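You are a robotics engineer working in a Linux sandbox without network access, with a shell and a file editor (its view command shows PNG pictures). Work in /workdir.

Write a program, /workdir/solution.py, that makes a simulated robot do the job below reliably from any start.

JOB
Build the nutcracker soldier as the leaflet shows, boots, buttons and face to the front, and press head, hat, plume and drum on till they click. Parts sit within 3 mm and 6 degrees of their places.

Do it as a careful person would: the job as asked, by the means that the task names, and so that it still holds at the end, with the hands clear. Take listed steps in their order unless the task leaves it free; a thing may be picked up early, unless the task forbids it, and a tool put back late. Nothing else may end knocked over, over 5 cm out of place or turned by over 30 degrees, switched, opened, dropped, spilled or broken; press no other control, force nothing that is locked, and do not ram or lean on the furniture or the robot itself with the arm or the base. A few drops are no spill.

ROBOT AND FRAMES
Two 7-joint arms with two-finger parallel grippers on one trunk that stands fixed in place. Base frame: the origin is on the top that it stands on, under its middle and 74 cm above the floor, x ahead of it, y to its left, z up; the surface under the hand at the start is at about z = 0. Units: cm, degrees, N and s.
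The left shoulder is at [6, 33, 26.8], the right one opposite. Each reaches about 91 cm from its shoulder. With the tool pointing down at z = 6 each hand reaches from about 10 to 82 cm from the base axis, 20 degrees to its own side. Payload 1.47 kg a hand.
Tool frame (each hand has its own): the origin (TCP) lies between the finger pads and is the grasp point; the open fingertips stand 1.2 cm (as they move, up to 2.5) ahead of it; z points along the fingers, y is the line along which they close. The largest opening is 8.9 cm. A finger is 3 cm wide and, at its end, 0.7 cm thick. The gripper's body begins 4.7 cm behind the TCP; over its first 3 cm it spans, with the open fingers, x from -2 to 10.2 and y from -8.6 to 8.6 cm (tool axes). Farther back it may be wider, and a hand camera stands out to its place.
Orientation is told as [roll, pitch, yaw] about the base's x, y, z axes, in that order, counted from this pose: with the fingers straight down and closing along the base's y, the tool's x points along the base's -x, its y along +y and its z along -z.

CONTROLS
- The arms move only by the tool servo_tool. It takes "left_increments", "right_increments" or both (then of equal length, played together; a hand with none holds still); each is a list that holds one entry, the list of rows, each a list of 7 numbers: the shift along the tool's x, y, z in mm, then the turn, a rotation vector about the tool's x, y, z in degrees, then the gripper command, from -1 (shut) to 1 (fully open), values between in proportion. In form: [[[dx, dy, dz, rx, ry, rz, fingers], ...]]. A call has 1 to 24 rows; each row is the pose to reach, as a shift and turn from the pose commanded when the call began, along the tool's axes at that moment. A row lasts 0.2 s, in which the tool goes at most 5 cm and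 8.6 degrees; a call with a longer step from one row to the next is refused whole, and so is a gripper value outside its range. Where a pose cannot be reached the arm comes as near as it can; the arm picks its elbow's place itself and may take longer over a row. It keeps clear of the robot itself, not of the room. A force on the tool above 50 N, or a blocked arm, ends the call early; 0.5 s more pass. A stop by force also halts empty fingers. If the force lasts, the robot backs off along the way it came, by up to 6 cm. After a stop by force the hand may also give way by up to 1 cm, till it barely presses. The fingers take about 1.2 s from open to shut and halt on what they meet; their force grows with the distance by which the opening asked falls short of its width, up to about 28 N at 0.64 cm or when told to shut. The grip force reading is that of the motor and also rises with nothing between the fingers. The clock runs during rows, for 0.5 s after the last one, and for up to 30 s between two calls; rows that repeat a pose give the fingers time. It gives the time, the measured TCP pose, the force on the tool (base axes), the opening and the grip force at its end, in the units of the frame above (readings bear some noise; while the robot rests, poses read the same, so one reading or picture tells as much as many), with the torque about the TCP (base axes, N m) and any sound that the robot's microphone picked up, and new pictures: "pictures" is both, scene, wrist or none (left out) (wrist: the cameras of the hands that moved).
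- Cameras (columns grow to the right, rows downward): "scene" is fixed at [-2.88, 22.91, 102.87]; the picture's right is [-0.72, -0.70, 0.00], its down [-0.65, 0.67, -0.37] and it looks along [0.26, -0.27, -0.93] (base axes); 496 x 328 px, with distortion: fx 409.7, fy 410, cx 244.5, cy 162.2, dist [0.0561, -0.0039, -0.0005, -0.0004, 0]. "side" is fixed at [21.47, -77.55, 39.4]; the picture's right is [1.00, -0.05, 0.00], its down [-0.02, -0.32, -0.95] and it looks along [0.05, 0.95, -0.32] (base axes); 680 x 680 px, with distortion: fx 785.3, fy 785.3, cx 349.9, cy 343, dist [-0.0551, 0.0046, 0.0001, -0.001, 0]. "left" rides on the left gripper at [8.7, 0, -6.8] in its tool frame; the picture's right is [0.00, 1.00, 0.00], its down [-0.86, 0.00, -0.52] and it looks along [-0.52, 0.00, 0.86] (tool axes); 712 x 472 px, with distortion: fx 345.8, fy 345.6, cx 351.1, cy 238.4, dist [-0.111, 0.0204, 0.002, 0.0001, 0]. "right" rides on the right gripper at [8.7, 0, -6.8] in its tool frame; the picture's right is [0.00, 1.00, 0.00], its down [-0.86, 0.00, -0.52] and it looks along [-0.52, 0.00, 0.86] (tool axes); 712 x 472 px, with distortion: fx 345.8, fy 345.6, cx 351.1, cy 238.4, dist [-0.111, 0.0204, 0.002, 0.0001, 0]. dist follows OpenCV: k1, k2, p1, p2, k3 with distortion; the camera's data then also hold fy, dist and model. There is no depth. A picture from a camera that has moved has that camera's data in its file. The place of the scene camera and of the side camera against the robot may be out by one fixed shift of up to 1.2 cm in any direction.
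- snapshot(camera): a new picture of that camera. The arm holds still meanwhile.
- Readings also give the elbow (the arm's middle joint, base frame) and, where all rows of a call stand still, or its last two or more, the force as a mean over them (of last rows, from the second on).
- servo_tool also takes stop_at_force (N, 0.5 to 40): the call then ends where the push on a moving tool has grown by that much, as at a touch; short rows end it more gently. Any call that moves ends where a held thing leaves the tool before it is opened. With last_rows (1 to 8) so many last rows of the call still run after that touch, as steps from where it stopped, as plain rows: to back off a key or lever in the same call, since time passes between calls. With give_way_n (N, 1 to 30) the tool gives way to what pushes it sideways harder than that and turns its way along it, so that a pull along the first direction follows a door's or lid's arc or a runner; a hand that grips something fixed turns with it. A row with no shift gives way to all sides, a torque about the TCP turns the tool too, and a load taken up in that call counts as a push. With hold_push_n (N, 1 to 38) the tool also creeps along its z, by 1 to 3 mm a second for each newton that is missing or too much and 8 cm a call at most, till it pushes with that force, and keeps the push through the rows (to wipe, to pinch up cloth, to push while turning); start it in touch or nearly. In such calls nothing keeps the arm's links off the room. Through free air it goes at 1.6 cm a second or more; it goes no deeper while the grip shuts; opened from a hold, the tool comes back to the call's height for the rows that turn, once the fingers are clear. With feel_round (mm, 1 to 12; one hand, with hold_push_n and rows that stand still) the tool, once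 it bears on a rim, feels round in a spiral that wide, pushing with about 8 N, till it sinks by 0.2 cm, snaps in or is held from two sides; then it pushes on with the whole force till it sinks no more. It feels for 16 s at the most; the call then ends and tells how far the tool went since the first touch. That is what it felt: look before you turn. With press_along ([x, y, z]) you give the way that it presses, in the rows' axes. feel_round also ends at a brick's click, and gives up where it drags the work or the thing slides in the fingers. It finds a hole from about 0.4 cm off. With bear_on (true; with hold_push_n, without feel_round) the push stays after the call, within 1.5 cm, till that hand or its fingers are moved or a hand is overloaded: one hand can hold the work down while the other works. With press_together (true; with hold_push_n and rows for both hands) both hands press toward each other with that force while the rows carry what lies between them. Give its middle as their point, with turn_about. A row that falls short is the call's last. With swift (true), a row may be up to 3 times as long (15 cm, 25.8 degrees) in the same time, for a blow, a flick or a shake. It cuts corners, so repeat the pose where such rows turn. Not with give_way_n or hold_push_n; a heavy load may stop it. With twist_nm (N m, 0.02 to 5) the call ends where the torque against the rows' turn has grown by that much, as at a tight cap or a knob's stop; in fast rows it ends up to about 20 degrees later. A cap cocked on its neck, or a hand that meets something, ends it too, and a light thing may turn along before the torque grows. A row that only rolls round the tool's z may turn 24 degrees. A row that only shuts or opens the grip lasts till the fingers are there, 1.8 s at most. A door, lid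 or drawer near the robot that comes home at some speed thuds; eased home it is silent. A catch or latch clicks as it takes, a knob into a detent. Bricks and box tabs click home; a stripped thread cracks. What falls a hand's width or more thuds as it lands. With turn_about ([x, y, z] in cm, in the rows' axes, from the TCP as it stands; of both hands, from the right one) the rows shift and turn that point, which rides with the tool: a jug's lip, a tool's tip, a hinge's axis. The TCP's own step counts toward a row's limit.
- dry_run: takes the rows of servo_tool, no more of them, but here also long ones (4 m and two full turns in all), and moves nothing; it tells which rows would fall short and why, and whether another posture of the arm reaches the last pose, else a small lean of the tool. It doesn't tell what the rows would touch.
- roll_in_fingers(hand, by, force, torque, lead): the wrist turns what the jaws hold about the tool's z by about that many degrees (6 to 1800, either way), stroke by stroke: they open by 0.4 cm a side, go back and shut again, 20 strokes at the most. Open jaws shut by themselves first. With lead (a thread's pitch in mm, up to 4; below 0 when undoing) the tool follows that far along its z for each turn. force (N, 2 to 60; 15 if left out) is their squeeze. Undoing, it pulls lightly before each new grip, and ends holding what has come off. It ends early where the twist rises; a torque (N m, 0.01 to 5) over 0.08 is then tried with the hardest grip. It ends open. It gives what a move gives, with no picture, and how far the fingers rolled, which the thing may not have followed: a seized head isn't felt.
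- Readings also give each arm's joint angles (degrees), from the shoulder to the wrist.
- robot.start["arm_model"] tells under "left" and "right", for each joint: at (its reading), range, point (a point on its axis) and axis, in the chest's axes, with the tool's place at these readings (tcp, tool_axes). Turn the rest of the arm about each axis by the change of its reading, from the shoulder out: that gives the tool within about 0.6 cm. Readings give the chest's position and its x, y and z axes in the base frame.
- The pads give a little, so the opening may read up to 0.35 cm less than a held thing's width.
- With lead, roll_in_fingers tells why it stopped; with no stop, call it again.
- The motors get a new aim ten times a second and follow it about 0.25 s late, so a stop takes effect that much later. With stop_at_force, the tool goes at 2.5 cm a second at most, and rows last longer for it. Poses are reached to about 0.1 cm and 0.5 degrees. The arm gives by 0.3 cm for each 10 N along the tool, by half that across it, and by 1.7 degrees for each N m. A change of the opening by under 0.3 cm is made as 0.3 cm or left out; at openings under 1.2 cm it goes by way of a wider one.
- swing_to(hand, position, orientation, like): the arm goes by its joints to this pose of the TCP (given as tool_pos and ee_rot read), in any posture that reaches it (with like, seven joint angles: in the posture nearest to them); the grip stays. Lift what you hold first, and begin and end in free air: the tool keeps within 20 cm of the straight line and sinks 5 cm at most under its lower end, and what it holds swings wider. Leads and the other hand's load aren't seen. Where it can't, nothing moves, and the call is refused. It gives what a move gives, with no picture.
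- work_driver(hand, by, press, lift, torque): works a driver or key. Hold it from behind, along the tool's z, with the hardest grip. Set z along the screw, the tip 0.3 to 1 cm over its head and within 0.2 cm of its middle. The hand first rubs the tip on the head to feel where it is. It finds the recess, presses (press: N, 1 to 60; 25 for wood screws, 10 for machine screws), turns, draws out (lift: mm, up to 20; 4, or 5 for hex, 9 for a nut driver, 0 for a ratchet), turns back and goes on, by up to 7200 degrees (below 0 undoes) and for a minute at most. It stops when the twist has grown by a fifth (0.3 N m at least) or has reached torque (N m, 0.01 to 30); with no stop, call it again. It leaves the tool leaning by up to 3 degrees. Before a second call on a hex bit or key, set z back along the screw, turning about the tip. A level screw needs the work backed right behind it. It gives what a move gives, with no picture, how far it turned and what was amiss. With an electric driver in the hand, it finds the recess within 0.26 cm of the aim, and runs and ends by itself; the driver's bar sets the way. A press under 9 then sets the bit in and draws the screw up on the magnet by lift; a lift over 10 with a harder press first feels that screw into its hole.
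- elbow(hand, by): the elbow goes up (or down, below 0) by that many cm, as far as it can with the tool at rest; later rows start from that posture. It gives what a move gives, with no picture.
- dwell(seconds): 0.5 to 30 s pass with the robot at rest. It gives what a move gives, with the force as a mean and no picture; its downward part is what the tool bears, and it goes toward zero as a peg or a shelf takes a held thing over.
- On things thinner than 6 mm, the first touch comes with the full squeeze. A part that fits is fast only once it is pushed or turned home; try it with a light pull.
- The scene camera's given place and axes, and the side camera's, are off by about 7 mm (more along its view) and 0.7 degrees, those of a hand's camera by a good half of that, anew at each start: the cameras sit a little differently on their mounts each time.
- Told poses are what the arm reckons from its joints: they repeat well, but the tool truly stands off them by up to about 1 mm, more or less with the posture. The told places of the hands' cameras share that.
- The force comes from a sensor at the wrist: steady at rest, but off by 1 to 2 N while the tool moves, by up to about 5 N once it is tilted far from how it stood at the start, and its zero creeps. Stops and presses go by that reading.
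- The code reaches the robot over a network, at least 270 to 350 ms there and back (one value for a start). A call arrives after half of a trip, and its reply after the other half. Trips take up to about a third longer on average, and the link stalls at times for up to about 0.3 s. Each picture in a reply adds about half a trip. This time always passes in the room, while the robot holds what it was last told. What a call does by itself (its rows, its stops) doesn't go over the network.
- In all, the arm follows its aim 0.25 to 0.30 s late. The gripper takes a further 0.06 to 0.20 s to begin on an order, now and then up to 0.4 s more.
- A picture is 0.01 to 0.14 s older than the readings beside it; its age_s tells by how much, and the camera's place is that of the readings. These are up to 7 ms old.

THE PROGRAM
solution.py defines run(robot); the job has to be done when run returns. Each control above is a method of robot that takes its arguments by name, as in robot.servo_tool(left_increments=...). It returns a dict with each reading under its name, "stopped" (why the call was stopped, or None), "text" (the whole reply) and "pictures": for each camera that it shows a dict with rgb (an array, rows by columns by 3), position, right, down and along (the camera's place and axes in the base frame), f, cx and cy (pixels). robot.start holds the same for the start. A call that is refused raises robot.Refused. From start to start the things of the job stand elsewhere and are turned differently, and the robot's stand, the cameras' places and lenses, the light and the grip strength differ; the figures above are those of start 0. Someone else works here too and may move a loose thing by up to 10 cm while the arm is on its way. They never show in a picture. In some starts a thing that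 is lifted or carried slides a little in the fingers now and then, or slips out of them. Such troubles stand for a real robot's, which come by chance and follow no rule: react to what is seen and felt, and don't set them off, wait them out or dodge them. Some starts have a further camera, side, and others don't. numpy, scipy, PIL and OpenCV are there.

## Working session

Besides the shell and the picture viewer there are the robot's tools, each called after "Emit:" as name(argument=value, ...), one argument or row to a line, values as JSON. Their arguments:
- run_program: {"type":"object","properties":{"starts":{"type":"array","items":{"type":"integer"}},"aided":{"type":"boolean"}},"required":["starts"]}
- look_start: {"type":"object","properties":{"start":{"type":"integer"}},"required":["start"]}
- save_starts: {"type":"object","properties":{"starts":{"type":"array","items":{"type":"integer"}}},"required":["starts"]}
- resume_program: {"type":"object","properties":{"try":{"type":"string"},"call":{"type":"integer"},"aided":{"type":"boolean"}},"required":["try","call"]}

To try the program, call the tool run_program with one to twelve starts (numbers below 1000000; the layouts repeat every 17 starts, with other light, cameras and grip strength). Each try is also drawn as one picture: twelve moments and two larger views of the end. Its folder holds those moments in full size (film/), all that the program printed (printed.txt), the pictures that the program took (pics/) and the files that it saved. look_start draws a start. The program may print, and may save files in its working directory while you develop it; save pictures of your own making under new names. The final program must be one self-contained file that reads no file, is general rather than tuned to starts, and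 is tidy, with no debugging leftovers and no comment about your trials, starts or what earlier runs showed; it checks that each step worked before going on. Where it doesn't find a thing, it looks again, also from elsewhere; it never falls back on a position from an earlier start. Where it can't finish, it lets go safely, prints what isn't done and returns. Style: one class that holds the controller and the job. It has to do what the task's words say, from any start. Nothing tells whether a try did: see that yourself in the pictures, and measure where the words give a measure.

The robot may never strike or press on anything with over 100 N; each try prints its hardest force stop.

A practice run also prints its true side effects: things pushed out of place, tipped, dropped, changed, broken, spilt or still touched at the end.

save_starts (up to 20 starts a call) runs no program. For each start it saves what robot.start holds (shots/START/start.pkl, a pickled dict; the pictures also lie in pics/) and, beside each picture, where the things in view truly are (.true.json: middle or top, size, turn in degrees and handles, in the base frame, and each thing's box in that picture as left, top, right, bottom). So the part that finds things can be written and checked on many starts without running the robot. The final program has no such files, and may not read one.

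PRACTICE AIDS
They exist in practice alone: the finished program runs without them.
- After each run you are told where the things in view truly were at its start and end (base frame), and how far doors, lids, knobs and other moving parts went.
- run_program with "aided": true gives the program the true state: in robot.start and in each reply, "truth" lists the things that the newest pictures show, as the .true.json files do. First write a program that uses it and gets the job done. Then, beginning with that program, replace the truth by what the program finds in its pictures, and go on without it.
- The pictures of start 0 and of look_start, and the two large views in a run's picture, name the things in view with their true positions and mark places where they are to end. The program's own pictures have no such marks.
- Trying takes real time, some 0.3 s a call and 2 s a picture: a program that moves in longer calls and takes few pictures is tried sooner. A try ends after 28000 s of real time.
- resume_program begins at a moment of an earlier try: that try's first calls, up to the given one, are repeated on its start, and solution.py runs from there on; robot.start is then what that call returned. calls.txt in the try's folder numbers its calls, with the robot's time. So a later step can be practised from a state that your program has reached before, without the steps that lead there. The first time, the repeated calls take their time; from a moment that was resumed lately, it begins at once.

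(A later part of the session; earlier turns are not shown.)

```bash
cd /workdir/dev; cat p5_do.py
```

```text
    # ---------------------------------------------------------------------------- taking

    def start_of(self, hand, paths, costs):
        """Goes to the start of the best of these paths, for a picture; gives its index or None."""
        self.park(OTHER[hand])
        plan = self.cheapest(hand, paths, costs, self.carried_balls(hand), self.robot_balls(OTHER[hand]))
        return plan.index if plan and self.travel(hand, plan, "wrist") else None

    def back_off(self, hand, distance):
        self.move(hand, [self.aim[hand] @ shift(z=-distance)], pace=1.0)

    def take(self, thing, plan):
        """Grips a part as planned; tells whether it is in the hand."""
        hand, width, planned = plan.hand, thing.shape.width, thing.pose @ plan.grasp
        thing.gape = plan.gape
        self.set_fingers(hand, width + thing.gape)
        if self.start_of(hand, self.pick_paths(thing, planned[None]), np.zeros(1)) is None:
            self.failures.append((hand, planned))
            return False
        self.inspect(thing, self.observe(hand))
        distance, angle = gap(planned, thing.pose @ plan.grasp)
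        self.note('inspect', '%.2f %.1f' % (distance, angle), [t.name for t in self.lost_things()])
        if self.lost_things() or distance > 0.4 or angle > 6:
            return False
        path = self.pick_paths(thing, (thing.pose @ plan.grasp)[None])[0]
        self.move(hand, path[1:3], pace=2.5, pictures="wrist")
        if self.arrived(hand, path[2]):
            thing.lost = not thing.seat and self.has_moved(thing, self.picture(hand))
            if thing.lost:
                self.note('moved late')
                self.back_off(hand, 4.0)
                return False
            untouched = self.move(hand, path[3:4], pace=0.5, stop_at_force=6)
            if untouched and self.arrived(hand, path[3]):
                self.set_fingers(hand, 0.0)
                if -0.45 < self.opening(hand) - width < 0.3:
                    thing.hand, thing.gripped, thing.views, thing.studied = hand, width, [], False
                    thing.grip = thing.taken = self.centred(thing)
                    return True
                self.set_fingers(hand, width + thing.gape)
                untouched = False
            thing.lost = not (untouched or thing.seat)
            self.move(hand, path[1:2], pace=1.0)
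        self.note('take failed', self.opening(hand))
        self.failures.append((hand, planned))
        return False

    def centred(self, thing):
        """A part's place in the hand once the fingers have pushed its axis to their middle."""
        into_tool = inverse(self.tool(thing.hand))
        found = into_tool @ self.held(thing).frame
        axis = unit(found[:3, 2] * [1, 0, 1])
        wanted = frame(np.cross(Y, axis), Y, axis, found[:3, 3] * [1, 0, 1])
        return wanted @ inverse(found) @ into_tool @ thing.pose

    def let_go(self, thing, pose):
        """Opens the hand that holds a part, which then stands at this pose, and draws back."""
        hand, thing.hand = thing.hand, None
        self.shift_stack(thing, pose)
        if thing.kind == "staff":
            self.set_fingers(hand, STAFF_GUIDE)
        self.set_fingers(hand, thing.shape.width + RELEASE)
        self.back_off(hand, 6.0)

    # --------------------------------------------------------------------------- placing

    def short_of(self, thing, seat):
        """How far a part still is from home, along its joint."""
        joint = (0, 0, thing.shape.joint)
        return self.way_out(seat) @ (transform(thing.pose, joint) - transform(self.goal(seat), joint))

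    def carry_to(self, thing, seats):
        """Carries a held part to over the handiest of the seats; gives it and the part's turn in it."""
        hand, options, paths, costs = thing.hand, [], [], []
        for seat in seats:
            twirls = spins(Z, AZIMUTHS if seat.any_spin or (thing.shape.turns_freely and seat.base) else [0])
            tools = self.goal(seat) @ twirls @ inverse(thing.grip)
            options += [(seat, twirl) for twirl in twirls]
            paths += list(self.place_paths(seat, tools))
            costs += list(self.tightness(tools, thing, RELEASE, 0.0))
        index = self.start_of(hand, np.array(paths), np.array(costs)) if options else None
        return None if index is None or not thing.hand else options[index]

    def line_up(self, thing, seat, twirl, offset):
        """Brings a held part just before its seat by sight; gives the tool's pose for it at home."""
        hand = thing.hand
        for look in range(4):
            view = self.observe(hand)
            self.check_grip(thing, view)
            seen = not seat.base or self.check_base(seat, view)
            home = moved_by(self.goal(seat) @ twirl @ inverse(thing.grip), offset)
            hover = self.place_paths(seat, home[None])[0, 1]
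            self.note('line', seen, untwist(inverse(self.goal(seat) @ twirl) @ thing.pose), untwist(inverse(thing.taken) @ thing.grip))
            if not seen or self.tightness(home, thing, RELEASE, -0.1) == np.inf:
                return None
            distance, angle = gap(self.aim[hand], hover)
            if look and distance < 0.07 and angle < 1.5:
                break
            if not (self.move(hand, [hover], pace=0.6, pictures="wrist", stop_at_force=5) and thing.hand):
                return None
        return home

    def lower_in(self, thing, seat, home):
        """Lowers a held part into its joint, and stirs it where it meets the rim; tells whether it went in."""
        hand, rim, rest = thing.hand, max(seat.depth - 0.3, 0.5), self.force(thing.hand)
        self.move(hand, [moved_by(home, (seat.depth - 0.45) * Z)], pace=0.15, stop_at_force=3)
        self.note('in', untwist(inverse(home) @ self.tool(hand)), '%.2f' % self.short_of(thing, seat))
        if thing.hand and rim < self.short_of(thing, seat) < seat.depth + 0.2:
            self.servo(hand, moved_by([self.aim[hand]] * len(STIRRING), STIRRING), pictures="none",
                       hold_push_n=max(3 + float(rest[2]), 1), press_along=(-self.aim[hand][2, :3]).tolist())
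            self.note('stirred', '%.2f' % self.short_of(thing, seat))
        if not thing.hand or self.short_of(thing, seat) > rim:
            return False
        self.move(hand, [moved_by(home, -0.1 * Z)], pace=0.15, stop_at_force=4)
        self.note('home', '%.2f' % self.short_of(thing, seat))
        return bool(thing.hand)

    def slide_in(self, thing, seat, home):
        """Slides an arm's peg into the coat, watching that the figure does not give way instead.

        Tells whether it went in far enough to hold. Pulling a tight peg out again would lift the coat.
        """
        hand, coat, way, rest = thing.hand, self.things[seat.base], self.way_out(seat), self.force(thing.hand)
        upright, foot = coat.pose, self.things["plinth"].pose @ shift(0, 0.8, PLINTH_TOP)
        for left in (1.2, 0.8, 0.35, -0.1):
            self.move(hand, [moved_by(home, left * way)], pace=0.15, pictures="wrist", stop_at_force=5)
            if not thing.hand:
                break
            view = self.picture(hand)
            self.backdrop([view])
            self.fit([Record(things=[coat], frame=foot, slack=(0.05, 0.05, 0.02, 0.5, 2.0, 0.1))], [view], (20, 10, 4, 2))
            short = self.short_of(thing, seat)
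            self.note('slide', left, '%.2f' % short, untwist(inverse(upright) @ coat.pose), self.force(hand) - rest)
            if short - left > 0.33:
                break
        coat.pose = upright
        if thing.hand and 0.2 < short < 1.0:
            self.move(hand, [moved_by(home, short * way)], pace=0.15)
        return bool(thing.hand) and short < 1.0

    def press(self, hand, home, most):
        """Presses down, from a touch near the tool's home pose, till a click; tells if there was one."""
        snaps, rest = self.snaps, self.force(hand)
        for _ in range(9):
            offset = self.tool(hand)[:3, 3] - home[:3, 3]
            if self.snaps > snaps or self.force(hand)[2] - rest[2] > most or offset[2] < -0.8:
                break
            self.move(hand, [moved_by(self.aim[hand], [*(-0.7 * offset[:2]), -0.17])], pace=0.1)
            self.note('press', self.tool(hand)[:3, 3] - home[:3, 3], self.force(hand) - rest, self.state.get('heard'))
        self.move(hand, [moved_by(home, (self.tool(hand)[2, 3] - home[2, 3] + 0.05) * Z)], pace=0.3)
        return self.snaps > snaps

    def put(self, thing, seats):
        """Puts a held part into one of the seats and lets go; tells whether that worked."""
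        hand, chosen = thing.hand, self.carry_to(thing, seats)
        if not chosen:
            return False
        (seat, twirl), snaps = chosen, self.snaps
        sideways = thing.kind == "arm" and seat.base == "coat"
        for offset in ARM_OFFSETS if sideways else PEG_OFFSETS:
            home = self.line_up(thing, seat, twirl, self.things["plinth"].pose[:3, :3] @ offset)
            if home is None:
                return False
            if (self.slide_in if sideways else self.lower_in)(thing, seat, home):
                break
            self.move(hand, self.place_paths(seat, home[None])[0, 1:2], pace=0.3, pictures="wrist")
            if not thing.hand:
                return False
        else:
            return False
        if seat.clicks and thing.shape.turns_freely and self.snaps == snaps:
            self.press(hand, home, 13)
        if not thing.hand:
            return False
        thing.clicked, short = seat.clicks and self.snaps > snaps, self.short_of(thing, seat)
        self.let_go(thing, moved_by(self.goal(seat) @ twirl, short * (short > 0.2) * self.way_out(seat)))
        if any(seat is each for each in STEPS[thing.kind]):
            thing.seat, thing.fault, thing.corrections = seat, 0.0, 0
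        else:
            thing.lost = True
        return True

    def set_down(self, thing):
        """Lowers a held part onto the table in the open, as it hangs, and lets go."""
        hand, balls = thing.hand, self.carried_balls(thing.hand)
        tools = spins(Z, AZIMUTHS) @ self.tool(hand)
        tools[:, :3, 3] = 0
        tools[:, 2, 3] = (balls[:, 3] - transform(tools, balls[:, :3])[..., 2]).max(-1)
        tools = np.reshape([spot @ tools for spot in self.open_spots(thing)], (-1, 4, 4))
        paths = np.stack([moved_by(tools, 3 * Z), moved_by(tools, 0.5 * Z)], 1)
        self.start_of(hand, paths, np.where(self.room(paths[:, 1], balls) > 0.2, 0.0, np.inf))
        height = (transform(self.tool(hand), balls[:, :3])[:, 2] - balls[:, 3]).min()
        self.move(hand, [moved_by(self.aim[hand], -(height + 0.3) * Z)], pace=0.4, stop_at_force=3)
        if thing.hand:
            self.let_go(thing, shift(*thing.pose[:2, 3]))
        thing.seat, thing.lost = None, True

    def empty_hands(self):
        """Fingers that have lost a part may have shut on its peg: then it is set down."""
        while self.dropped:
            hand, thing = self.dropped.pop()
            self.call("dwell", seconds=2.0)
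            if self.opening(hand) > 0.4:
                self.note('CAUGHT', thing.name, self.opening(hand))
                pads = transform(inverse(thing.grip), (0, 0, fingertip(0.8) - 1.2))
                thing.grip = thing.grip @ shift(z=pads[2] - thing.shape.height + 0.6)
                thing.hand, thing.gripped = hand, self.opening(hand)
                self.set_down(thing)

    def deliver(self, thing, seat):
        """Lifts a gripped part and puts it into a seat, or else down in a safe place."""
        hand = thing.hand
        self.move(hand, [moved_by(self.aim[hand], 4 * Z)], pace=1.0, pictures="wrist")
        if thing.hand:
            self.measure_grip(thing)
        for _ in range(2):
            if not thing.hand or self.put(thing, [seat]):
                return
            self.note('put failed')
            if thing.hand:
                self.move(hand, [moved_by(self.aim[hand], 1.5 * self.way_out(seat) + 3 * Z)], pace=1.0)
                self.audit(self.things["plinth"])
                self.recover()
        self.failures.append((hand, self.goal(seat) @ inverse(thing.grip)))
        if thing.hand and not self.put(thing, self.stands(thing)) and thing.hand:
            self.set_down(thing)

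    def reach_for(self, thing, paths, costs, opening):
        """Takes the handier hand, with this opening, along the best of these paths (n, 3, 4, 4) to
        its second pose, from which on it may touch the thing; gives the plan, or None."""
        balls = hand_balls(opening)
        room = self.room(paths[:, 1], balls)
        paths, costs, room = paths[room > 0.15], costs[room > 0.15], room[room > 0.15]
        if not len(paths):
            return None
        for stretch, skip in ((paths[:, 1::-1], []), (paths[:, 1:], [thing.name])):
            for tools in densify(stretch, 1.5, 15.0).swapaxes(0, 1):
                clear = room > 0.15
                room[clear] = np.minimum(room[clear], self.room(tools[clear], balls, skip))
        costs = np.where(room > 0.15, costs - room, np.inf)
        plans = [self.cheapest(hand, paths, costs, balls, self.parked_balls(OTHER[hand])) for hand in HANDS]
        plan = min(filter(None, plans), key=lambda each: each.cost + self.parked(each.hand), default=None)
        self.note('reach', thing.name, np.isfinite(costs).sum(), plan and (plan.hand, round(plan.cost, 1), plan.index))
        if not plan or plan.cost > MARGINAL - 5:
            return None
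        self.set_fingers(plan.hand, opening)
        if self.start_of(plan.hand, plan.path[None], np.zeros(1)) is None:
            return None
        return plan if self.move(plan.hand, plan.path[1:2], pace=1.0, stop_at_force=4) else None

    def pushes(self, thing):
        """The level shifts by which a part can slide, each with a cost that falls with the room it gains."""
        balls = self.load_balls(thing, thing.pose)
        slabs = [self.things[name] for name in ("rack", "plinth")]
        beneath = [slab.name for slab in slabs if floor_under(self.middle(thing), [slab])]
        obstacles = self.obstacles([thing.name] + beneath) + STAND
        lengths = np.arange(13.0)
        shifts = spins(Z, AZIMUTHS)[:, None, :3, 0] * lengths[:, None]
        room = (distance_to(obstacles, shifts[:, :, None] + balls[:, :3]) - balls[:, 3]).min(-1)
        ends = self.middle(thing) + shifts
        outside = np.maximum(np.abs(ends[..., :2] - TABLE_MIDDLE) - TABLE_HALF + 10, 0).sum(-1)
        costs = (0.15 * lengths + 0.3 * outside - np.minimum(room, 3) + self.random.uniform(0, 0.5, room.shape)
                 - 0.5 * np.minimum(distance_to(obstacles, ends + 8 * Z), 10))
        for place in self.cramped:
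            costs += np.maximum(6 - np.linalg.norm(ends - place, axis=-1), 0)
        free = (np.minimum.accumulate(room, 1) > min(room[0, 0], 0.5) - 0.3) & np.isin(lengths, (3, 7, 12))
        return zip(shifts[free], costs[free] - costs.min())

    def pushing_poses(self, floor):
        """The tool's poses (n, 4, 4) that have the shut fingertips just over the floor, and their leans."""
        choices = [(0, 0, roll) for roll in range(0, 360, 45)]
        choices += product(range(0, 360, 45), (25, 50), range(0, 360, 90))
        tools = np.array([turn(Z, toward) @ turn(Y, lean) @ turn(Z, roll) @ TOOL_DOWN @ shift(z=0.3 - fingertip(0.0))
                          for toward, lean, roll in choices])
        balls = hand_balls(0.0)
        lifts = 0.25 + (balls[:, 3] - transform(tools, balls[:, :3])[..., 2]).max(-1)
        tools[:, 2, 3] += floor + lifts
        return tools[lifts < 1.6], np.array(choices)[lifts < 1.6, 1]

    def shove(self, thing):
        """Pushes a part that cannot be gripped where it lies to a freer place, with shut fingertips."""
        corners = transform(thing.pose, thing.shape.corners)
        hands, leans = self.pushing_poses(corners[:, 2].min())
        middle, bounds, paths, costs = self.middle(thing), placed(thing.shape.bounds, thing.pose), [], []
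        self.cramped.append(middle)
        for (push, cost), apart in product(self.pushes(thing), (1.3, 2.1)):
            way, across = unit(push), unit(np.cross(Z, push))
            extent = (corners - middle) @ across
            glancing = np.abs(np.sin(2 * np.radians(angle_between(way, thing.pose[:3, 2]))))
            for aside in np.linspace(extent.min(), extent.max(), 7):
                line = middle + aside * across + np.outer(np.arange(-14, 8, 0.2), way)
                tools = moved_by(hands, line[np.argmax(distance_to(bounds, line) < apart) - 1] * [1, 1, 0])
                paths.append(np.stack([tools @ shift(z=-5.0), tools, moved_by(tools, push + (apart - 1) * way)], 1))
                costs.append(cost + 0.4 * abs(aside) + 4 * (aside / np.ptp(extent)) ** 2 + glancing + leans / 100)
        plan = paths and self.reach_for(thing, np.concatenate(paths), np.concatenate(costs), 0.0)
        if plan:
            start = self.tool(plan.hand)[:3, 3]
            self.move(plan.hand, plan.path[2:], pace=0.4, stop_at_force=6)
            pushed = self.tool(plan.hand)[:3, 3] - start
            self.note('SHOVE', thing.name, self.middle(thing), pushed)
            thing.pose, thing.lost = moved_by(thing.pose, pushed * [1, 1, 0]), True
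            self.move(plan.hand, plan.path[1::-1], pace=1.0, stop_at_force=6)

    def press_with_fingertips(self, thing):
        """Presses a part home from above."""
        height, opening = PRESS_AT[thing.kind]
        tools = thing.pose @ shift(z=height) @ spins(Z, AZIMUTHS) @ TOOL_DOWN @ shift(z=-fingertip(opening))
        paths = np.stack([moved_by(tools, 4 * Z), moved_by(tools, 0.8 * Z), tools], 1)
        plan = self.reach_for(thing, paths, np.zeros(len(paths)), opening)
        if plan:
            hand, snaps = plan.hand, self.snaps
            self.move(hand, plan.path[2:], pace=0.15, stop_at_force=3)
            thing.clicked = self.snaps > snaps or self.press(hand, plan.path[2], 30)
            self.shift_stack(thing, moved_by(thing.pose, -thing.clicked * self.short_of(thing, thing.seat) * Z))
            self.back_off(hand, 5.0)

    def nudge(self, arm):
        """Pushes an arm's shoulder home with an edge of the shut fingertips."""
        shoulder, way = self.goal(arm.seat) @ shift(arm.shape.width / 2 - 0.1, 0, arm.shape.joint), self.way_out(arm.seat)
        choices = list(product(range(-90, 91, 15), range(45, 91, 15), range(0, 360, 90)))
        tools = np.array([shoulder @ turn(X, lean) @ turn(Y, slant) @ shift((0.7 if roll % 180 else 1.5) * (slant < 90))
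                          @ turn(Z, roll) @ TOOL_DOWN @ shift(z=-fingertip(0.0)) for lean, slant, roll in choices])
        before = moved_by(tools, (self.short_of(arm, arm.seat) + 0.6) * way)
        plan = self.reach_for(arm, np.stack([before @ shift(z=-4.0), before, tools], 1), np.zeros(len(tools)), 0.0)
        if plan:
            self.move(plan.hand, plan.path[2:], pace=0.1, stop_at_force=4)
            self.shift_stack(arm, self.goal(arm.seat))
            self.move(plan.hand, plan.path[1:2], pace=0.1)
            self.back_off(plan.hand, 4.0)

    def stand_up(self, staff):
        """Brings the staff upright in its hole, between fingers that do not quite close on it."""
        goal = self.goal(staff.seat)
        lean = (inverse(goal) @ staff.pose)[:2, 2]
        choices = np.array(list(product((6.0, 8.0, 10.0, 12.0), range(-75, 76, 15), (0, 180), range(-30, 31, 10))))
        tools = np.array([goal @ shift(z=height) @ turn(Z, np.degrees(np.arctan2(lean[1], lean[0])) + 90 + side + askew)
                          @ turn(Y, slant) @ TOOL_DOWN @ shift(z=1.0 - fingertip(STAFF_GUIDE))
                          for height, slant, side, askew in choices])
        paths = np.stack([tools @ shift(z=-6.0), tools, tools], 1)
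        plan = self.reach_for(staff, paths, (choices[:, 3] / 25) ** 2, 2.2)
        if plan:
            self.set_fingers(plan.hand, STAFF_GUIDE)
            self.set_fingers(plan.hand, 2.2)
            self.shift_stack(staff, goal)
            self.back_off(plan.hand, 6.0)

    def straighten(self, thing):
        """Grips a part that is in its seat, and turns and pushes it to its place."""
        thing.gape = RELEASE
        seat, plan = thing.seat, self.plan_transfer(thing, [thing.seat])
        if plan and (plan.cost < 5 or thing.fault > 1.5) and self.take(thing, plan):
            twirl = turn(Z, self.deviation(thing)[2] * thing.shape.turns_freely)
            pose = moved_by(self.goal(seat) @ twirl, seat.clicks * self.short_of(thing, seat) * Z)
            home = moved_by(pose @ inverse(thing.grip), 0.07 * Z)
            self.move(plan.hand, [home], pace=0.3, stop_at_force=8)
            self.move(plan.hand, [moved_by(home, -0.15 * self.way_out(seat))], pace=0.15, stop_at_force=6)
            if thing.hand:
                self.let_go(thing, pose)

    def correct(self, thing):
        """Sets right what is amiss with a seated part."""
        if not self.crooked(thing):
            self.press_with_fingertips(thing)
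        elif thing.kind == "arm" and self.short_of(thing, thing.seat) > 0.08:
            self.nudge(thing)
        elif thing.kind == "staff" and self.short_of(thing, thing.seat) < 0.2:
            self.stand_up(thing)
        else:
            self.straighten(thing)

    # ------------------------------------------------------------------------- the job

    def audit(self, thing):
        """Looks at the figure from its front and measures a part, or for the plinth all parts."""
        plinth = self.things["plinth"]
        whole, front = thing is plinth, np.degrees(np.arctan2(*plinth.pose[1::-1, 1]))
        target = transform(thing.pose, (0, 0, 10.0 if whole else min(thing.shape.height / 2, 2.5)))
        views = self.views_of(target, front + np.array([-25, 25]), 35, 27 if whole else 20)
        if not views:
            return
        self.backdrop(views)
        plinth.lost = self.fit([self.at_rest(plinth)], views, (8, 4, 2))[0] < 0.4
        for part in [] if plinth.lost else self.stack(plinth)[1:]:
            if part.seat and (whole or part is thing or (thing.seat and part.name == thing.seat.base)):
                self.measure(part, views)

    def deviation(self, part):
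        """How a seated part is off its place: the shift of its joint, its tilt and its spin."""
        joint = shift(z=part.shape.joint)
        off = inverse(self.goal(part.seat) @ joint) @ part.pose @ joint
        return off[:3, 3], angle_between(off[:3, 2], Z), np.degrees(np.arctan2(off[1, 0], off[0, 0]))

    def measure(self, part, views):
        """Finds what share of its tolerance a seated part is off its place, or that it is gone."""
        goal, fits = self.goal(part.seat), []
        starts = [part.pose] + [goal] * int(np.linalg.norm(self.deviation(part)[0]) > 0.15)
        if part.kind == "staff":
            starts += [goal] + [goal @ turn(Z, way) @ turn(X, 2.7) for way in range(0, 360, 60)]
        for pose in starts:
            self.shift_stack(part, pose)
            group = self.at_rest(part)
            fits.append((self.fit([group], views, (8, 4, 2))[0], group.score, part.pose))
        share, _, pose = max(fits, key=lambda each: each[1])
        self.shift_stack(part, pose)
        if part.kind in ("leg", "head") and not part.clicked:
            share = self.find_spin(part, views, self.at_rest)
        if share < 0.45 and any(self.has_moved(part, view) for view in views):
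            self.note('gone', part.name, share)
            for rider in self.stack(part):
                rider.seat, rider.clicked, rider.lost = None, False, True
            return
        away, tilt, spin = self.deviation(part)
        waits = part.seat.clicks and not part.clicked
        middle = transform(inverse(goal), self.middle(part)) - part.shape.height / 2 * Z
        part.fault = max(*np.linalg.norm(np.array([away, middle]) * [1, 1, not waits], axis=1) / 0.3,
                         np.hypot(tilt, spin * (not part.shape.turns_freely)) / 6)
        part.views = list(views) if self.needs_work(part) else []
        self.note('audit', part.name, '%.2f' % share, away, 't %.1f s %.1f' % (tilt, spin * (not part.shape.turns_freely)), '%.2f' % part.fault)
        if part.fault < 0.8 and not self.needs_work(part):
            self.shift_stack(part, goal @ turn(Z, spin))

    def crooked(self, part):
        """Whether a seated part is worth a correction. The parts that others are lined up with
        are set closely while they can still be reached, and so is the head before it clicks."""
        next_one = {"leg": "coat", "coat": "head", "head": "hat"}.get(part.kind)
        limit = 0.45 if next_one and not self.things[next_one].seat else 0.65 if part.kind == "arm" else 0.8
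        return part.fault > limit and part.corrections < 3 and not part.clicked

    def needs_work(self, part):
        return not part.seat or self.crooked(part) or (part.seat.clicks and not part.clicked and part.corrections < 6)

    def transfer(self, thing, seats):
        """Takes a loose part one step nearer to its seat."""
        plans = []
        for gape in (GAPE, NARROW_GAPE):
            if all(plan.cost > MARGINAL for plan in plans):
                thing.gape = gape
                plans += filter(None, [self.plan_step(thing, seats)])
        plan = min(plans, key=lambda each: each.cost - 6 * each.gape, default=None)
        self.note('plan', plan and (plan.gape, plan.hand, plan.seat.base, round(plan.cost, 1), untwist(plan.grasp)))
        if not plan:
            self.shove(thing)
        elif self.take(thing, plan):
            self.deliver(thing, plan.seat)

    def work_on(self, thing, seats):
        """Does the next thing that this part needs."""
        if not thing.seat:
            if not thing.studied:
                self.study(thing)
            if not thing.lost:
                self.transfer(thing, seats)
        else:
            self.correct(thing)
            thing.corrections += 1
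        if thing.seat:
            self.audit(thing)

    def look_round(self):
        for hand in HANDS:
            self.move(hand, [moved_by(self.aim[hand], max(37 - self.aim[hand][2, 3], 0.1) * Z)])
        views = self.survey()
        self.find_all(views)
        for _ in range(3):
            if self.lost_things():
                views = []
            if not self.recover():
                return
            top = transform(self.things["plinth"].pose, (0, 0, PLINTH_TOP))
            for hand in HANDS:
                views += self.views_of(top, (0, 180), 80, 14, [hand]) + self.views_of(top, (45,), 35, 20, [hand])
            if not self.lost_things():
                break
        self.calibrate(views, (8, 4, 2, 2))
        self.note('mount', *[untwist(inverse(CAMERA_MOUNT) @ self.mount[hand]) for hand in HANDS])

    def next_part(self):
        """The first part in the leaflet's order that needs work, with the seats it may take."""
        for kind in STEPS:
            parts = [thing for thing in self.things.values() if thing.kind == kind and self.needs_work(thing)]
            for part in parts:
                if part.seat:
                    return part, [part.seat]
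            if parts:
                return self.first_of(parts, self.free_seats(parts[0]))
        return None, []

    def build(self):
        """Works through the leaflet. The whole figure is checked before the staff stands in
        the way of an arm, and at the end."""
        checked = False
        for _ in range(30):
            self.checkpoint('next')
            if not self.recover():
                return
            thing, seats = self.next_part()
            if not checked and (not thing or (thing.kind == "staff" and not thing.seat)):
                self.audit(self.things["plinth"])
                checked = True
                continue
            if not thing or not self.see_through(thing, seats):
                return
            checked = False

    def see_through(self, thing, seats):
        """Works on a part till it needs no more; tells whether the job can go on."""
        for _ in range(14):
            self.checkpoint(thing.name)
            self.work_on(thing, seats)
            if thing.hand or not self.recover():
                return False
            if not self.needs_work(thing):
                break
        return bool(thing.seat)

    def finish(self):
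        """Puts down what the hands still hold, takes them clear and tells how the job stands."""
        for hand in HANDS:
            if self.load(hand):
                self.set_down(self.load(hand))
            self.park(hand)
        undone = [thing.name for thing in self.things.values() if thing.kind in STEPS
                  and (not thing.seat or thing.fault > 1 or thing.clicked != thing.seat.clicks)]
        print("Not done: " + ", ".join(undone) if undone else "The soldier is built.")

    def do_job(self):
        try:
            self.look_round()
            self.build()
        except self.robot.Refused as refusal:
            print("A call was refused:", refusal)
        finally:
            self.finish()


def run(robot):
    Builder(robot).do_job()
```

```bash
cd /workdir/dev; cat p4_job.py
```

```text
    # ------------------------------------------------------------------- keeping track

    def picture(self, hand):
        if hand not in self.state.get("pictures", {}):
            self.state = {**self.state, "pictures": self.call("snapshot", camera=hand)["pictures"]}
        return self.view_from(hand, self.state["pictures"][hand])

    def observe(self, hand):
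        """Takes in this hand's newest picture, and notes things that have left their places."""
        view = self.picture(hand)
        self.backdrop([view])
        gain = (view.costs[TABLE] - np.take_along_axis(view.costs, view.behind[None], 0)[0]).clip(-3, 3)
        shown = [(view.owner == number) & ~np.isin(view.behind, (WHITE, SKIN)) for number in range(len(THINGS))]
        for thing, cells in zip(self.things.values(), shown):
            if not (thing.hand or thing.seat or thing.name in REGIONS) and cells.sum() > 250:
                thing.lost |= gain[cells].mean(dtype=float) < -0.5 and self.has_moved(thing, view)
        return view

    def has_moved(self, thing, view):
        """Whether the view shows that a thing is gone from its place, or lies beside it."""
        self.backdrop([view], skip=[thing.name])
        steps = 0.4 * np.array(list(product(range(-8, 9), range(-8, 9), [0])))
        merit, shown = self.likeness(thing.shape, moved_by([thing.pose] * len(steps), steps), [view], 3)
        near = np.abs(steps).max(1) < 0.5
        area = shown[near].mean()
        if area < 100 or merit[near].max() > max(-0.3 * area, merit.max() - 0.4 * area):
            return False
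        return merit.max() > 0.3 * area or self.edges_shown(thing, view) < 0.4

    def edges_shown(self, thing, view):
        """The share of a thing's edges that the view shows where they are expected."""
        pose = thing.pose
        share = self.fit([Record(things=[thing], frame=pose, slack=(0.1, 0.1, 0.1, 1, 1, 3))], [view], (4, 2))[0]
        thing.pose = pose
        return share

    def refind(self, thing, views, within):
        """Gives a lost thing its likeliest pose round its place; tells whether that can be trusted."""
        middle = self.middle(thing)[:2].clip(*np.transpose(WHOLE_TABLE))
        region = [(max(low, at - within), min(high, at + within)) for (low, high), at in zip(WHOLE_TABLE, middle)]
        self.backdrop(views, skip=[other.name for other in self.stack(thing) + self.lost_things()])
        poses = self.guesses(thing, views, region)
        if not thing.shape.tilts:
            poses = poses[:1] @ spins(Z, [0, 180])
            poses = poses[[np.argmin(gap(thing.pose, poses)[1])]]
        return self.choose(thing, poses, views)

    def look_for(self, thing, views, within):
        """Looks for a lost thing in the views, and then closely if it has fallen or is in doubt."""
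        last, rack = thing.pose, self.things["rack"]
        self.backdrop(views)
        if not rack.lost:
            self.fit([self.at_rest(rack)], views, (6, 3))
        found = self.refind(thing, views, within)
        self.note('refind', thing.name, found, self.middle(thing), '%.0f' % angle_between(thing.pose[:3, 2], Z))
        if thing.kind in STEPS and not (found and thing.pose[2, 2] > 0.97 and gap(last, thing.pose)[0] < 3):
            close = self.views_of(self.middle(thing), self.all_round(), 50, 21)
            views = close + views[:8 * (len(close) < 3)]
            found = self.refind(thing, views, 4.0)
            self.note('closely', thing.name, found, len(close), self.middle(thing), '%.0f' % angle_between(thing.pose[:3, 2], Z))
        thing.lost, thing.views, thing.studied = not found, list(views), False
        if thing.lost:
            self.shift_stack(thing, last)
            return
        for seat in self.free_seats(thing):
            if np.linalg.norm(self.goal(seat)[:3, 3] - thing.pose[:3, 3]) < 0.8 and thing.pose[2, 2] > 0.97:
                thing.seat, thing.fault = seat, 1.0

    @staticmethod
    def middle(thing):
        return transform(thing.pose, (0, 0, thing.shape.height / 2))

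    def lost_things(self):
        return [thing for thing in self.things.values() if thing.lost]

    def views_of(self, target, headings, slope=55, distance=26, hands=HANDS):
        """Pictures of a place from these headings, by the loaded hand or else the handier one."""
        views = []
        hands = [hand for hand in HANDS if self.load(hand)] or hands
        for heading in headings:
            plans = []
            for hand in hands:
                poses, grid = self.viewpoints(hand, target, heading + np.arange(-45, 46, 15),
                                              (slope, slope + 15), (distance, distance + 5, distance + 12))
                balls = self.carried_balls(hand)
                costs = np.abs(grid - [heading, slope, distance]) @ [1 / 30, 1 / 15, 1 / 6] + self.parked(hand)
                costs[self.room(poses, balls, enough=2.0) < 1.5] = np.inf
                plans.append(self.cheapest(hand, poses[:, None], costs, balls, self.parked_balls(OTHER[hand])))
            plan = min(filter(None, plans), key=lambda each: each.cost, default=None)
            if plan and plan.cost < MARGINAL and self.park(OTHER[plan.hand]) and self.travel(plan.hand, plan, "wrist"):
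                views.append(self.observe(plan.hand))
        return views

    def all_round(self):
        return self.random.uniform(0, 120) + np.array([0, 120, 240])

    def recover(self):
        """Finds lost things again, near their last places or anywhere on the table; tells if it did."""
        self.empty_hands()
        for _ in range(3):
            for thing in self.lost_things():
                views = self.views_of(thing.pose[:3, 3] * [1, 1, 0], self.all_round())
                if len(views) > 1:
                    self.look_for(thing, views, 13.0)
            views = self.survey() if self.lost_things() else []
            for thing in self.lost_things():
                self.look_for(thing, views, np.inf)
        return not self.lost_things()

    def facing(self, thing):
        """The heading along which a camera looks at a thing's marks."""
        toward = thing.pose[:3, :3] @ (0.6 * Z - thing.shape.front[0])
        return np.degrees(np.arctan2(toward[1], toward[0]))

    def study(self, thing):
        """Measures closely which way a loose part is turned, from where its marks show."""
        close = []
        for _ in range(3 * bool(thing.shape.marks)):
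            before = thing.pose
            views = self.views_of(transform(before, (0, 0, thing.shape.marks.points[:, 2].mean())),
                                  self.facing(thing) + np.array([-35, 35]), 40, 18)
            thing.lost |= any(self.has_moved(thing, view) for view in views)
            if thing.lost:
                return
            close += views
            thing.views = list(close) if len(close) > 1 else thing.views + views
            self.fit([self.at_rest(thing)], thing.views, (6, 3))
            self.find_spin(thing, thing.views, self.at_rest)
            if gap(before, thing.pose)[1] < 30:
                break
        thing.studied = True

    def inspect(self, thing, view):
        """Corrects a part's pose with a close view, or notes that it is not there."""
        thing.lost |= not thing.seat and self.has_moved(thing, view)
        if not thing.lost:
            thing.views = thing.views[-7:] + [view]
            self.fit([self.at_rest(thing)], thing.views, (4, 2))

    def held(self, thing, slack=TAKEN):
        """A held part, with its slack across the pads, along the closing line and along its axis."""
        tool, axis = self.tool(thing.hand), thing.pose[:3, 2]
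        pads = transform(tool, (0, 0, fingertip(thing.shape.width) - 1.2))
        middle = thing.pose[:3, 3] + axis * (axis @ (pads - thing.pose[:3, 3]))
        across = unit(np.cross(tool[:3, 1], axis))
        return Record(things=[thing], frame=frame(across, np.cross(axis, across), axis, middle), slack=slack)

    def measure_grip(self, thing):
        """Measures how a part that was just taken sits in the fingers, which may have rolled it."""
        view = self.picture(thing.hand)
        self.backdrop([view])
        self.fit([self.held(thing, TAKEN * [1, 1, 1, 1, 1, 0.01])], [view], (6, 3))
        if self.find_spin(thing, [view], self.held) > 0.6:
            thing.taken = inverse(self.tool(thing.hand)) @ thing.pose
        self.note('grip', untwist(inverse(thing.grip) @ thing.taken))
        self.check_grip(thing, view)

    def check_grip(self, thing, view):
        """Measures whether a part has slid in the fingers, unless other things hide much of it."""
        tool, shown = self.tool(thing.hand), []
        for skip in (THINGS, [thing.name]):
            self.backdrop([view], skip)
            shown.append(self.likeness(thing.shape, thing.pose[None], [view])[1][0])
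        if shown[1] < 0.7 * shown[0]:
            self.note('hidden', '%.2f' % (shown[1] / shown[0]))
            return
        before = thing.pose = tool @ thing.taken
        firm, pivot = self.held(thing, FIRM), self.held(thing).frame
        share = self.fit([firm], [view], (4, 3, 2))[0]
        thing.grip = inverse(tool) @ thing.pose
        self.note('firm', '%.2f %.0f' % (share, firm.score), untwist(inverse(thing.taken) @ thing.grip))
        for pose in self.slipped_poses(thing, before, pivot, view, shown[1]) if share < 0.85 else ():
            thing.pose = pose
            loose = self.held(thing, SLIPPED)
            found = self.fit([loose], [view], (6, 3, 2))[0]
            if found > max(share + 0.12, 0.6) and loose.score > firm.score + 10:
                self.note('SLID', '%.2f %.0f' % (found, loose.score), untwist(inverse(before) @ thing.pose))
                thing.grip = thing.taken = inverse(tool) @ thing.pose
                share, firm = found, loose
            if share > 0.65:
                break
        thing.pose = tool @ thing.grip

    def slipped_poses(self, thing, before, pivot, view, shown):
        """Where a held part may have slid: to where its colours show, or just along its axis."""
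        for scales in ((1.0, 0.4, 0.15), (3.0, 1.5, 0.6, 0.2)):
            steps = np.zeros(6)
            for scale in scales:
                steps = steps + np.insert(self.random.normal(size=(200, 6)), 0, 0, axis=0) * SLIPPED * scale
                poses = np.array([pivot @ twist(step) @ inverse(pivot) @ before for step in steps])
                merit, area = self.likeness(thing.shape, poses, [view], 2)
                best = np.argmax(merit / (area + 0.3 * shown + 1) - 0.02 * np.sum((steps / SLIPPED / scales[0]) ** 2, 1))
                steps = steps[best]
            yield poses[best]
        for along in (-0.3, 0.3, -0.6, 0.6, -0.9, 0.9, -1.2, -1.5, -1.8):
            yield before @ shift(z=along)

    def check_base(self, seat, view):
        """Measures where the base of a seat stands; tells whether it was seen.

        From above the figure hides its plinth, so there it is only shifted, not turned.
        """
        base = self.things[seat.base]
        if not base.seat:
            return self.fit([self.at_rest(base)], [view], (8, 4, 2))[0] > 0.35
        shares = [self.fit([Record(things=self.stack(thing), frame=base.pose, slack=(give, give, 0.004, 0.02, 0.02, 0.02))],
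                           [view], reaches)[0]
                  for thing, give, reaches in ((self.things["plinth"], 0.2, (8, 4)), (base, 0.05, (4, 2)))]
        self.note('base', np.array(shares))
        return max(shares) > 0.3

    def survey_views(self, hand, stations):
        views = []
        self.park(OTHER[hand])
        for x, y, heading in stations:
            pose = shift(x, y, 36) @ turn(Z, heading) @ TOOL_DOWN
            plan = self.cheapest(hand, pose[None, None], np.zeros(1), self.carried_balls(hand),
                                 self.robot_balls(OTHER[hand]))
            if plan and self.travel(hand, plan, "wrist"):
                views.append(self.picture(hand))
        return views

    def survey(self):
        """Pictures of the whole table, from each hand in turn."""
        stations = np.array([(24, 14, 0), (28, 24, 90), (32, 22, 180), (28, 32, 270)])
        return self.survey_views("left", stations) + self.survey_views("right", stations * [1, -1, -1])

    # --------------------------------------------------------------- planning a transfer

    def goal(self, seat):
        return self.things[seat.base].pose @ seat.offset if seat.base else seat.offset

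    def way_out(self, seat):
        return self.goal(seat)[:3, :3] @ seat.way if seat.base else Z

    def tightness(self, tools, thing, wider, least):
        """A cost for each tool pose (..., 4, 4) by the room round a hand that opens at a part."""
        width = thing.shape.width
        closed = hand_balls(width)
        balls = np.vstack([hand_balls(width + wider), closed[closed[:, 2] > fingertip(width) - 0.5]])
        room = self.room(tools, balls, skip=[thing.name])
        return np.where(room > least, np.maximum(0.9 - room, 0) + 5 * np.maximum(0.25 - room, 0), np.inf)

    def pick_paths(self, thing, tools):
        """For grasps (n, 4, 4): look from above, come in along the fingers, grip and lift."""
        balls = hand_balls(thing.shape.width + thing.gape)
        back = tools @ shift(z=-7.0)
        lowest = (transform(back, balls[:, :3])[..., 2] - balls[:, 3]).min(-1)
        look = moved_by(back, np.outer(np.maximum(11 - lowest, 0.5), Z))
        return np.stack([look, back, tools @ shift(z=-3.0), tools, moved_by(tools, 4 * Z)], 1)

    def place_paths(self, seat, tools):
        """For the tool's poses (n, 4, 4) at a seat: look, hover, push home and draw back."""
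        goal = self.goal(seat)
        way = self.way_out(seat)
        outward = unit((goal[:3, 3] - transform(self.things["plinth"].pose, (0, 0.8, 0))) * [1, 1, 0])
        aside = 1.2 * outward * (seat.base == "plinth" and abs(seat.offset[0, 3]) > 1)
        hover = moved_by(tools, (seat.depth + 0.4) * way)
        look = moved_by(hover, 2.4 * Z + aside + 4.0 * way * [1, 1, 0])
        return np.stack([look, hover, tools, tools @ shift(z=-6.0)], 1)

    def path_costs(self, hand, thing, paths, wider):
        """What it costs this arm to follow paths (n, k, 4, 4) while the other one is parked."""
        balls = hand_balls(thing.shape.width + wider)
        cost = np.full(len(paths), np.inf)
        clear = self.room(densify(paths, 3.5, 15.0), balls, skip=[thing.name]).min(1) > 0.05
        if clear.any():
            cost[clear] = self.assess(hand, paths[clear], balls, self.parked_balls(OTHER[hand]))[0]
        for failed_hand, tool in self.failures:
            distance, angle = gap(tool, paths[:, -2])
            cost += 4.0 * (failed_hand == hand) * (distance < 2) * (angle < 20)
        return np.where(cost < MARGINAL + 7, cost, np.inf)

    def plan_transfer(self, thing, seats):
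        """The best hand, grasp and seat for a part, or None if no single grasp will do."""
        if not seats:
            return None
        grasps, own = grasp_choices(thing.shape, thing.pose)
        poses = [thing.pose] + [self.goal(seat) for seat in seats]
        costs, usable = np.full((len(poses),) + own.shape, np.inf), np.isfinite(own)
        costs[0][usable] = own[usable] + self.tightness(poses[0] @ grasps[usable], thing, thing.gape, 0.12)
        usable = np.isfinite(costs[0])
        index, pairs, twirls = np.arange(costs.size).reshape(costs.shape), [], []
        for stage, seat in enumerate(seats, 1):
            free = seat.any_spin or (thing.shape.turns_freely and seat.base)
            wanted = np.broadcast_to(usable.any(1, keepdims=True), own.shape) if free else usable
            costs[stage][wanted] = self.tightness(poses[stage] @ grasps[wanted], thing, RELEASE, 0.12)
            twirls += [(stage, twirl) for twirl in range(len(AZIMUTHS) if free else 1)]
        for stage, twirl in twirls:
            both = np.stack([index[0], np.roll(index[stage], twirl, axis=1)], -1)
            best = costs.ravel()[both].sum(-1).argmin(-1)
            pairs.append(np.take_along_axis(both, best[..., None, None], 2).reshape(-1, 2))
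        pairs = np.vstack(pairs)
        pairs = pairs[np.isfinite(costs.ravel()[pairs].sum(1))]
        strain = np.full((2, costs.size), np.nan)
        resting_hand = np.array([[0.4 * self.parked(hand)] for hand in HANDS])
        while len(pairs):
            total = (costs.ravel() + np.nan_to_num(strain, nan=0.5, posinf=np.inf))[:, pairs].sum(2) + resting_hand
            side, best = np.unravel_index(total.argmin(), total.shape)
            if np.isinf(total[side, best]):
                break
            if not np.isnan(strain[side, pairs[best]]).any():
                return Record(hand=HANDS[side], cost=total[side, best], seat=seats[pairs[best, 1] // own.size - 1],
                              grasp=grasps.reshape(-1, 4, 4)[pairs[best, 0]], gape=thing.gape)
            queue = pairs[np.argsort(total[side])[:np.isfinite(total[side]).sum()]].ravel()
            queue = np.array(list(dict.fromkeys(queue[np.isnan(strain[side, queue])]))[:48])
            for stage in np.unique(queue // own.size):
                some = queue[queue // own.size == stage]
                tools = poses[stage] @ grasps.reshape(-1, 4, 4)[some % own.size]
                paths = self.place_paths(seats[stage - 1], tools) if stage else self.pick_paths(thing, tools)
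                strain[side, some] = self.path_costs(HANDS[side], thing, paths, RELEASE if stage else thing.gape)
        return None

    def open_spots(self, thing):
        """The freest place of the table on either side of the robot."""
        places = np.stack(np.meshgrid(np.arange(16, 46, 2), np.arange(-24, 37, 2), [2.0]), -1).reshape(-1, 3)
        room = distance_to(self.obstacles([thing.name]) + STAND, places, 15.0) - 0.05 * np.abs(places[:, 0] - 28)
        best = [np.argmax(room - 100 * (side * places[:, 1] < 0)) for side in (1, -1)]
        return [shift(*places[k, :2]) for k in best if room[k] > thing.shape.height / 2 + 2]

    def stands(self, thing):
        """Seats in which a part can stand upright to be gripped anew: the rack, or the table."""
        if thing.kind not in RACK_HOLES:
            return [seat_on(None, spot, 0.3, any_spin=True) for spot in self.open_spots(thing)]
        y, z = RACK_HOLES[thing.kind]
        seats = [seat_on("rack", shift(x, y, z), RACK_TOP - z, any_spin=True) for x in (-3, 3)]
        mouths = np.array([transform(self.goal(seat), (0, 0, seat.depth + 1)) for seat in seats])
        return [seat for seat, room in zip(seats, distance_to(self.obstacles(["rack"]), mouths)) if room > 2.5]

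    def beds(self, thing):
        """Seats in which a part that has fallen is laid down again in the open, at any heading."""
        spin = np.degrees(np.arctan2(*thing.pose[2, :2]))
        poses = resting(thing.shape, np.array([(0, 0, 0, tilt, spin) for tilt in range(75, 106)], float))
        lying = poses[transform(poses, (0, 0, thing.shape.height / 2))[:, 2].argmin()]
        return [seat_on(None, spot @ heading @ lying, 0.3, any_spin=thing.kind not in RACK_HOLES)
                for spot in self.open_spots(thing) for heading in spins(Z, np.arange(0, 360, 45))]

    def plan_from(self, thing, pose, seats):
        """What it would cost to take a part from this pose to one of the seats."""
        actual, thing.pose = thing.pose, pose
        plan = self.plan_transfer(thing, seats)
        thing.pose = actual
        return plan.cost if plan else np.inf

    def plan_step(self, thing, seats):
        """The next transfer of a part: to one of its seats, or to where it can be gripped anew."""
        plans = [self.plan_transfer(thing, seats)]
        if plans[0] and plans[0].cost < 5.5:
            return plans[0]
        stands = self.stands(thing)
        plans.append(self.plan_transfer(thing, stands))
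        if plans[1]:
            plans[1].cost += 3.5
        if thing.pose[2, 2] < 0.97 and all(not plan or plan.cost > MARGINAL for plan in plans):
            for bed in self.beds(thing):
                plans.append(self.plan_transfer(thing, [bed]))
                if plans[-1]:
                    plans[-1].cost += min(self.plan_from(thing, bed.offset, seats),
                                          self.plan_from(thing, bed.offset, stands) + 3.5)
        return min((plan for plan in plans if plan and np.isfinite(plan.cost)),
                   key=lambda plan: plan.cost, default=None)

    def first_of(self, parts, seats):
        """Which of two like parts goes first, and into which seat, so that both go most easily."""
        if len(parts) == 1:
            return parts[0], seats
        options = []
        for (first, second), (mine, other) in product((parts, parts[::-1]), (seats, seats[::-1])):
            actual, cost = first.pose, min(self.plan_from(first, first.pose, [mine]), 9)
            if cost == 9 and not self.plan_transfer(first, self.stands(first)):
                cost = 20
            first.pose = self.goal(mine)
            options.append((cost + min(self.plan_from(second, second.pose, [other]), 9), first, [mine]))
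            first.pose = actual
        return min(options, key=lambda option: option[0])[1:]
```

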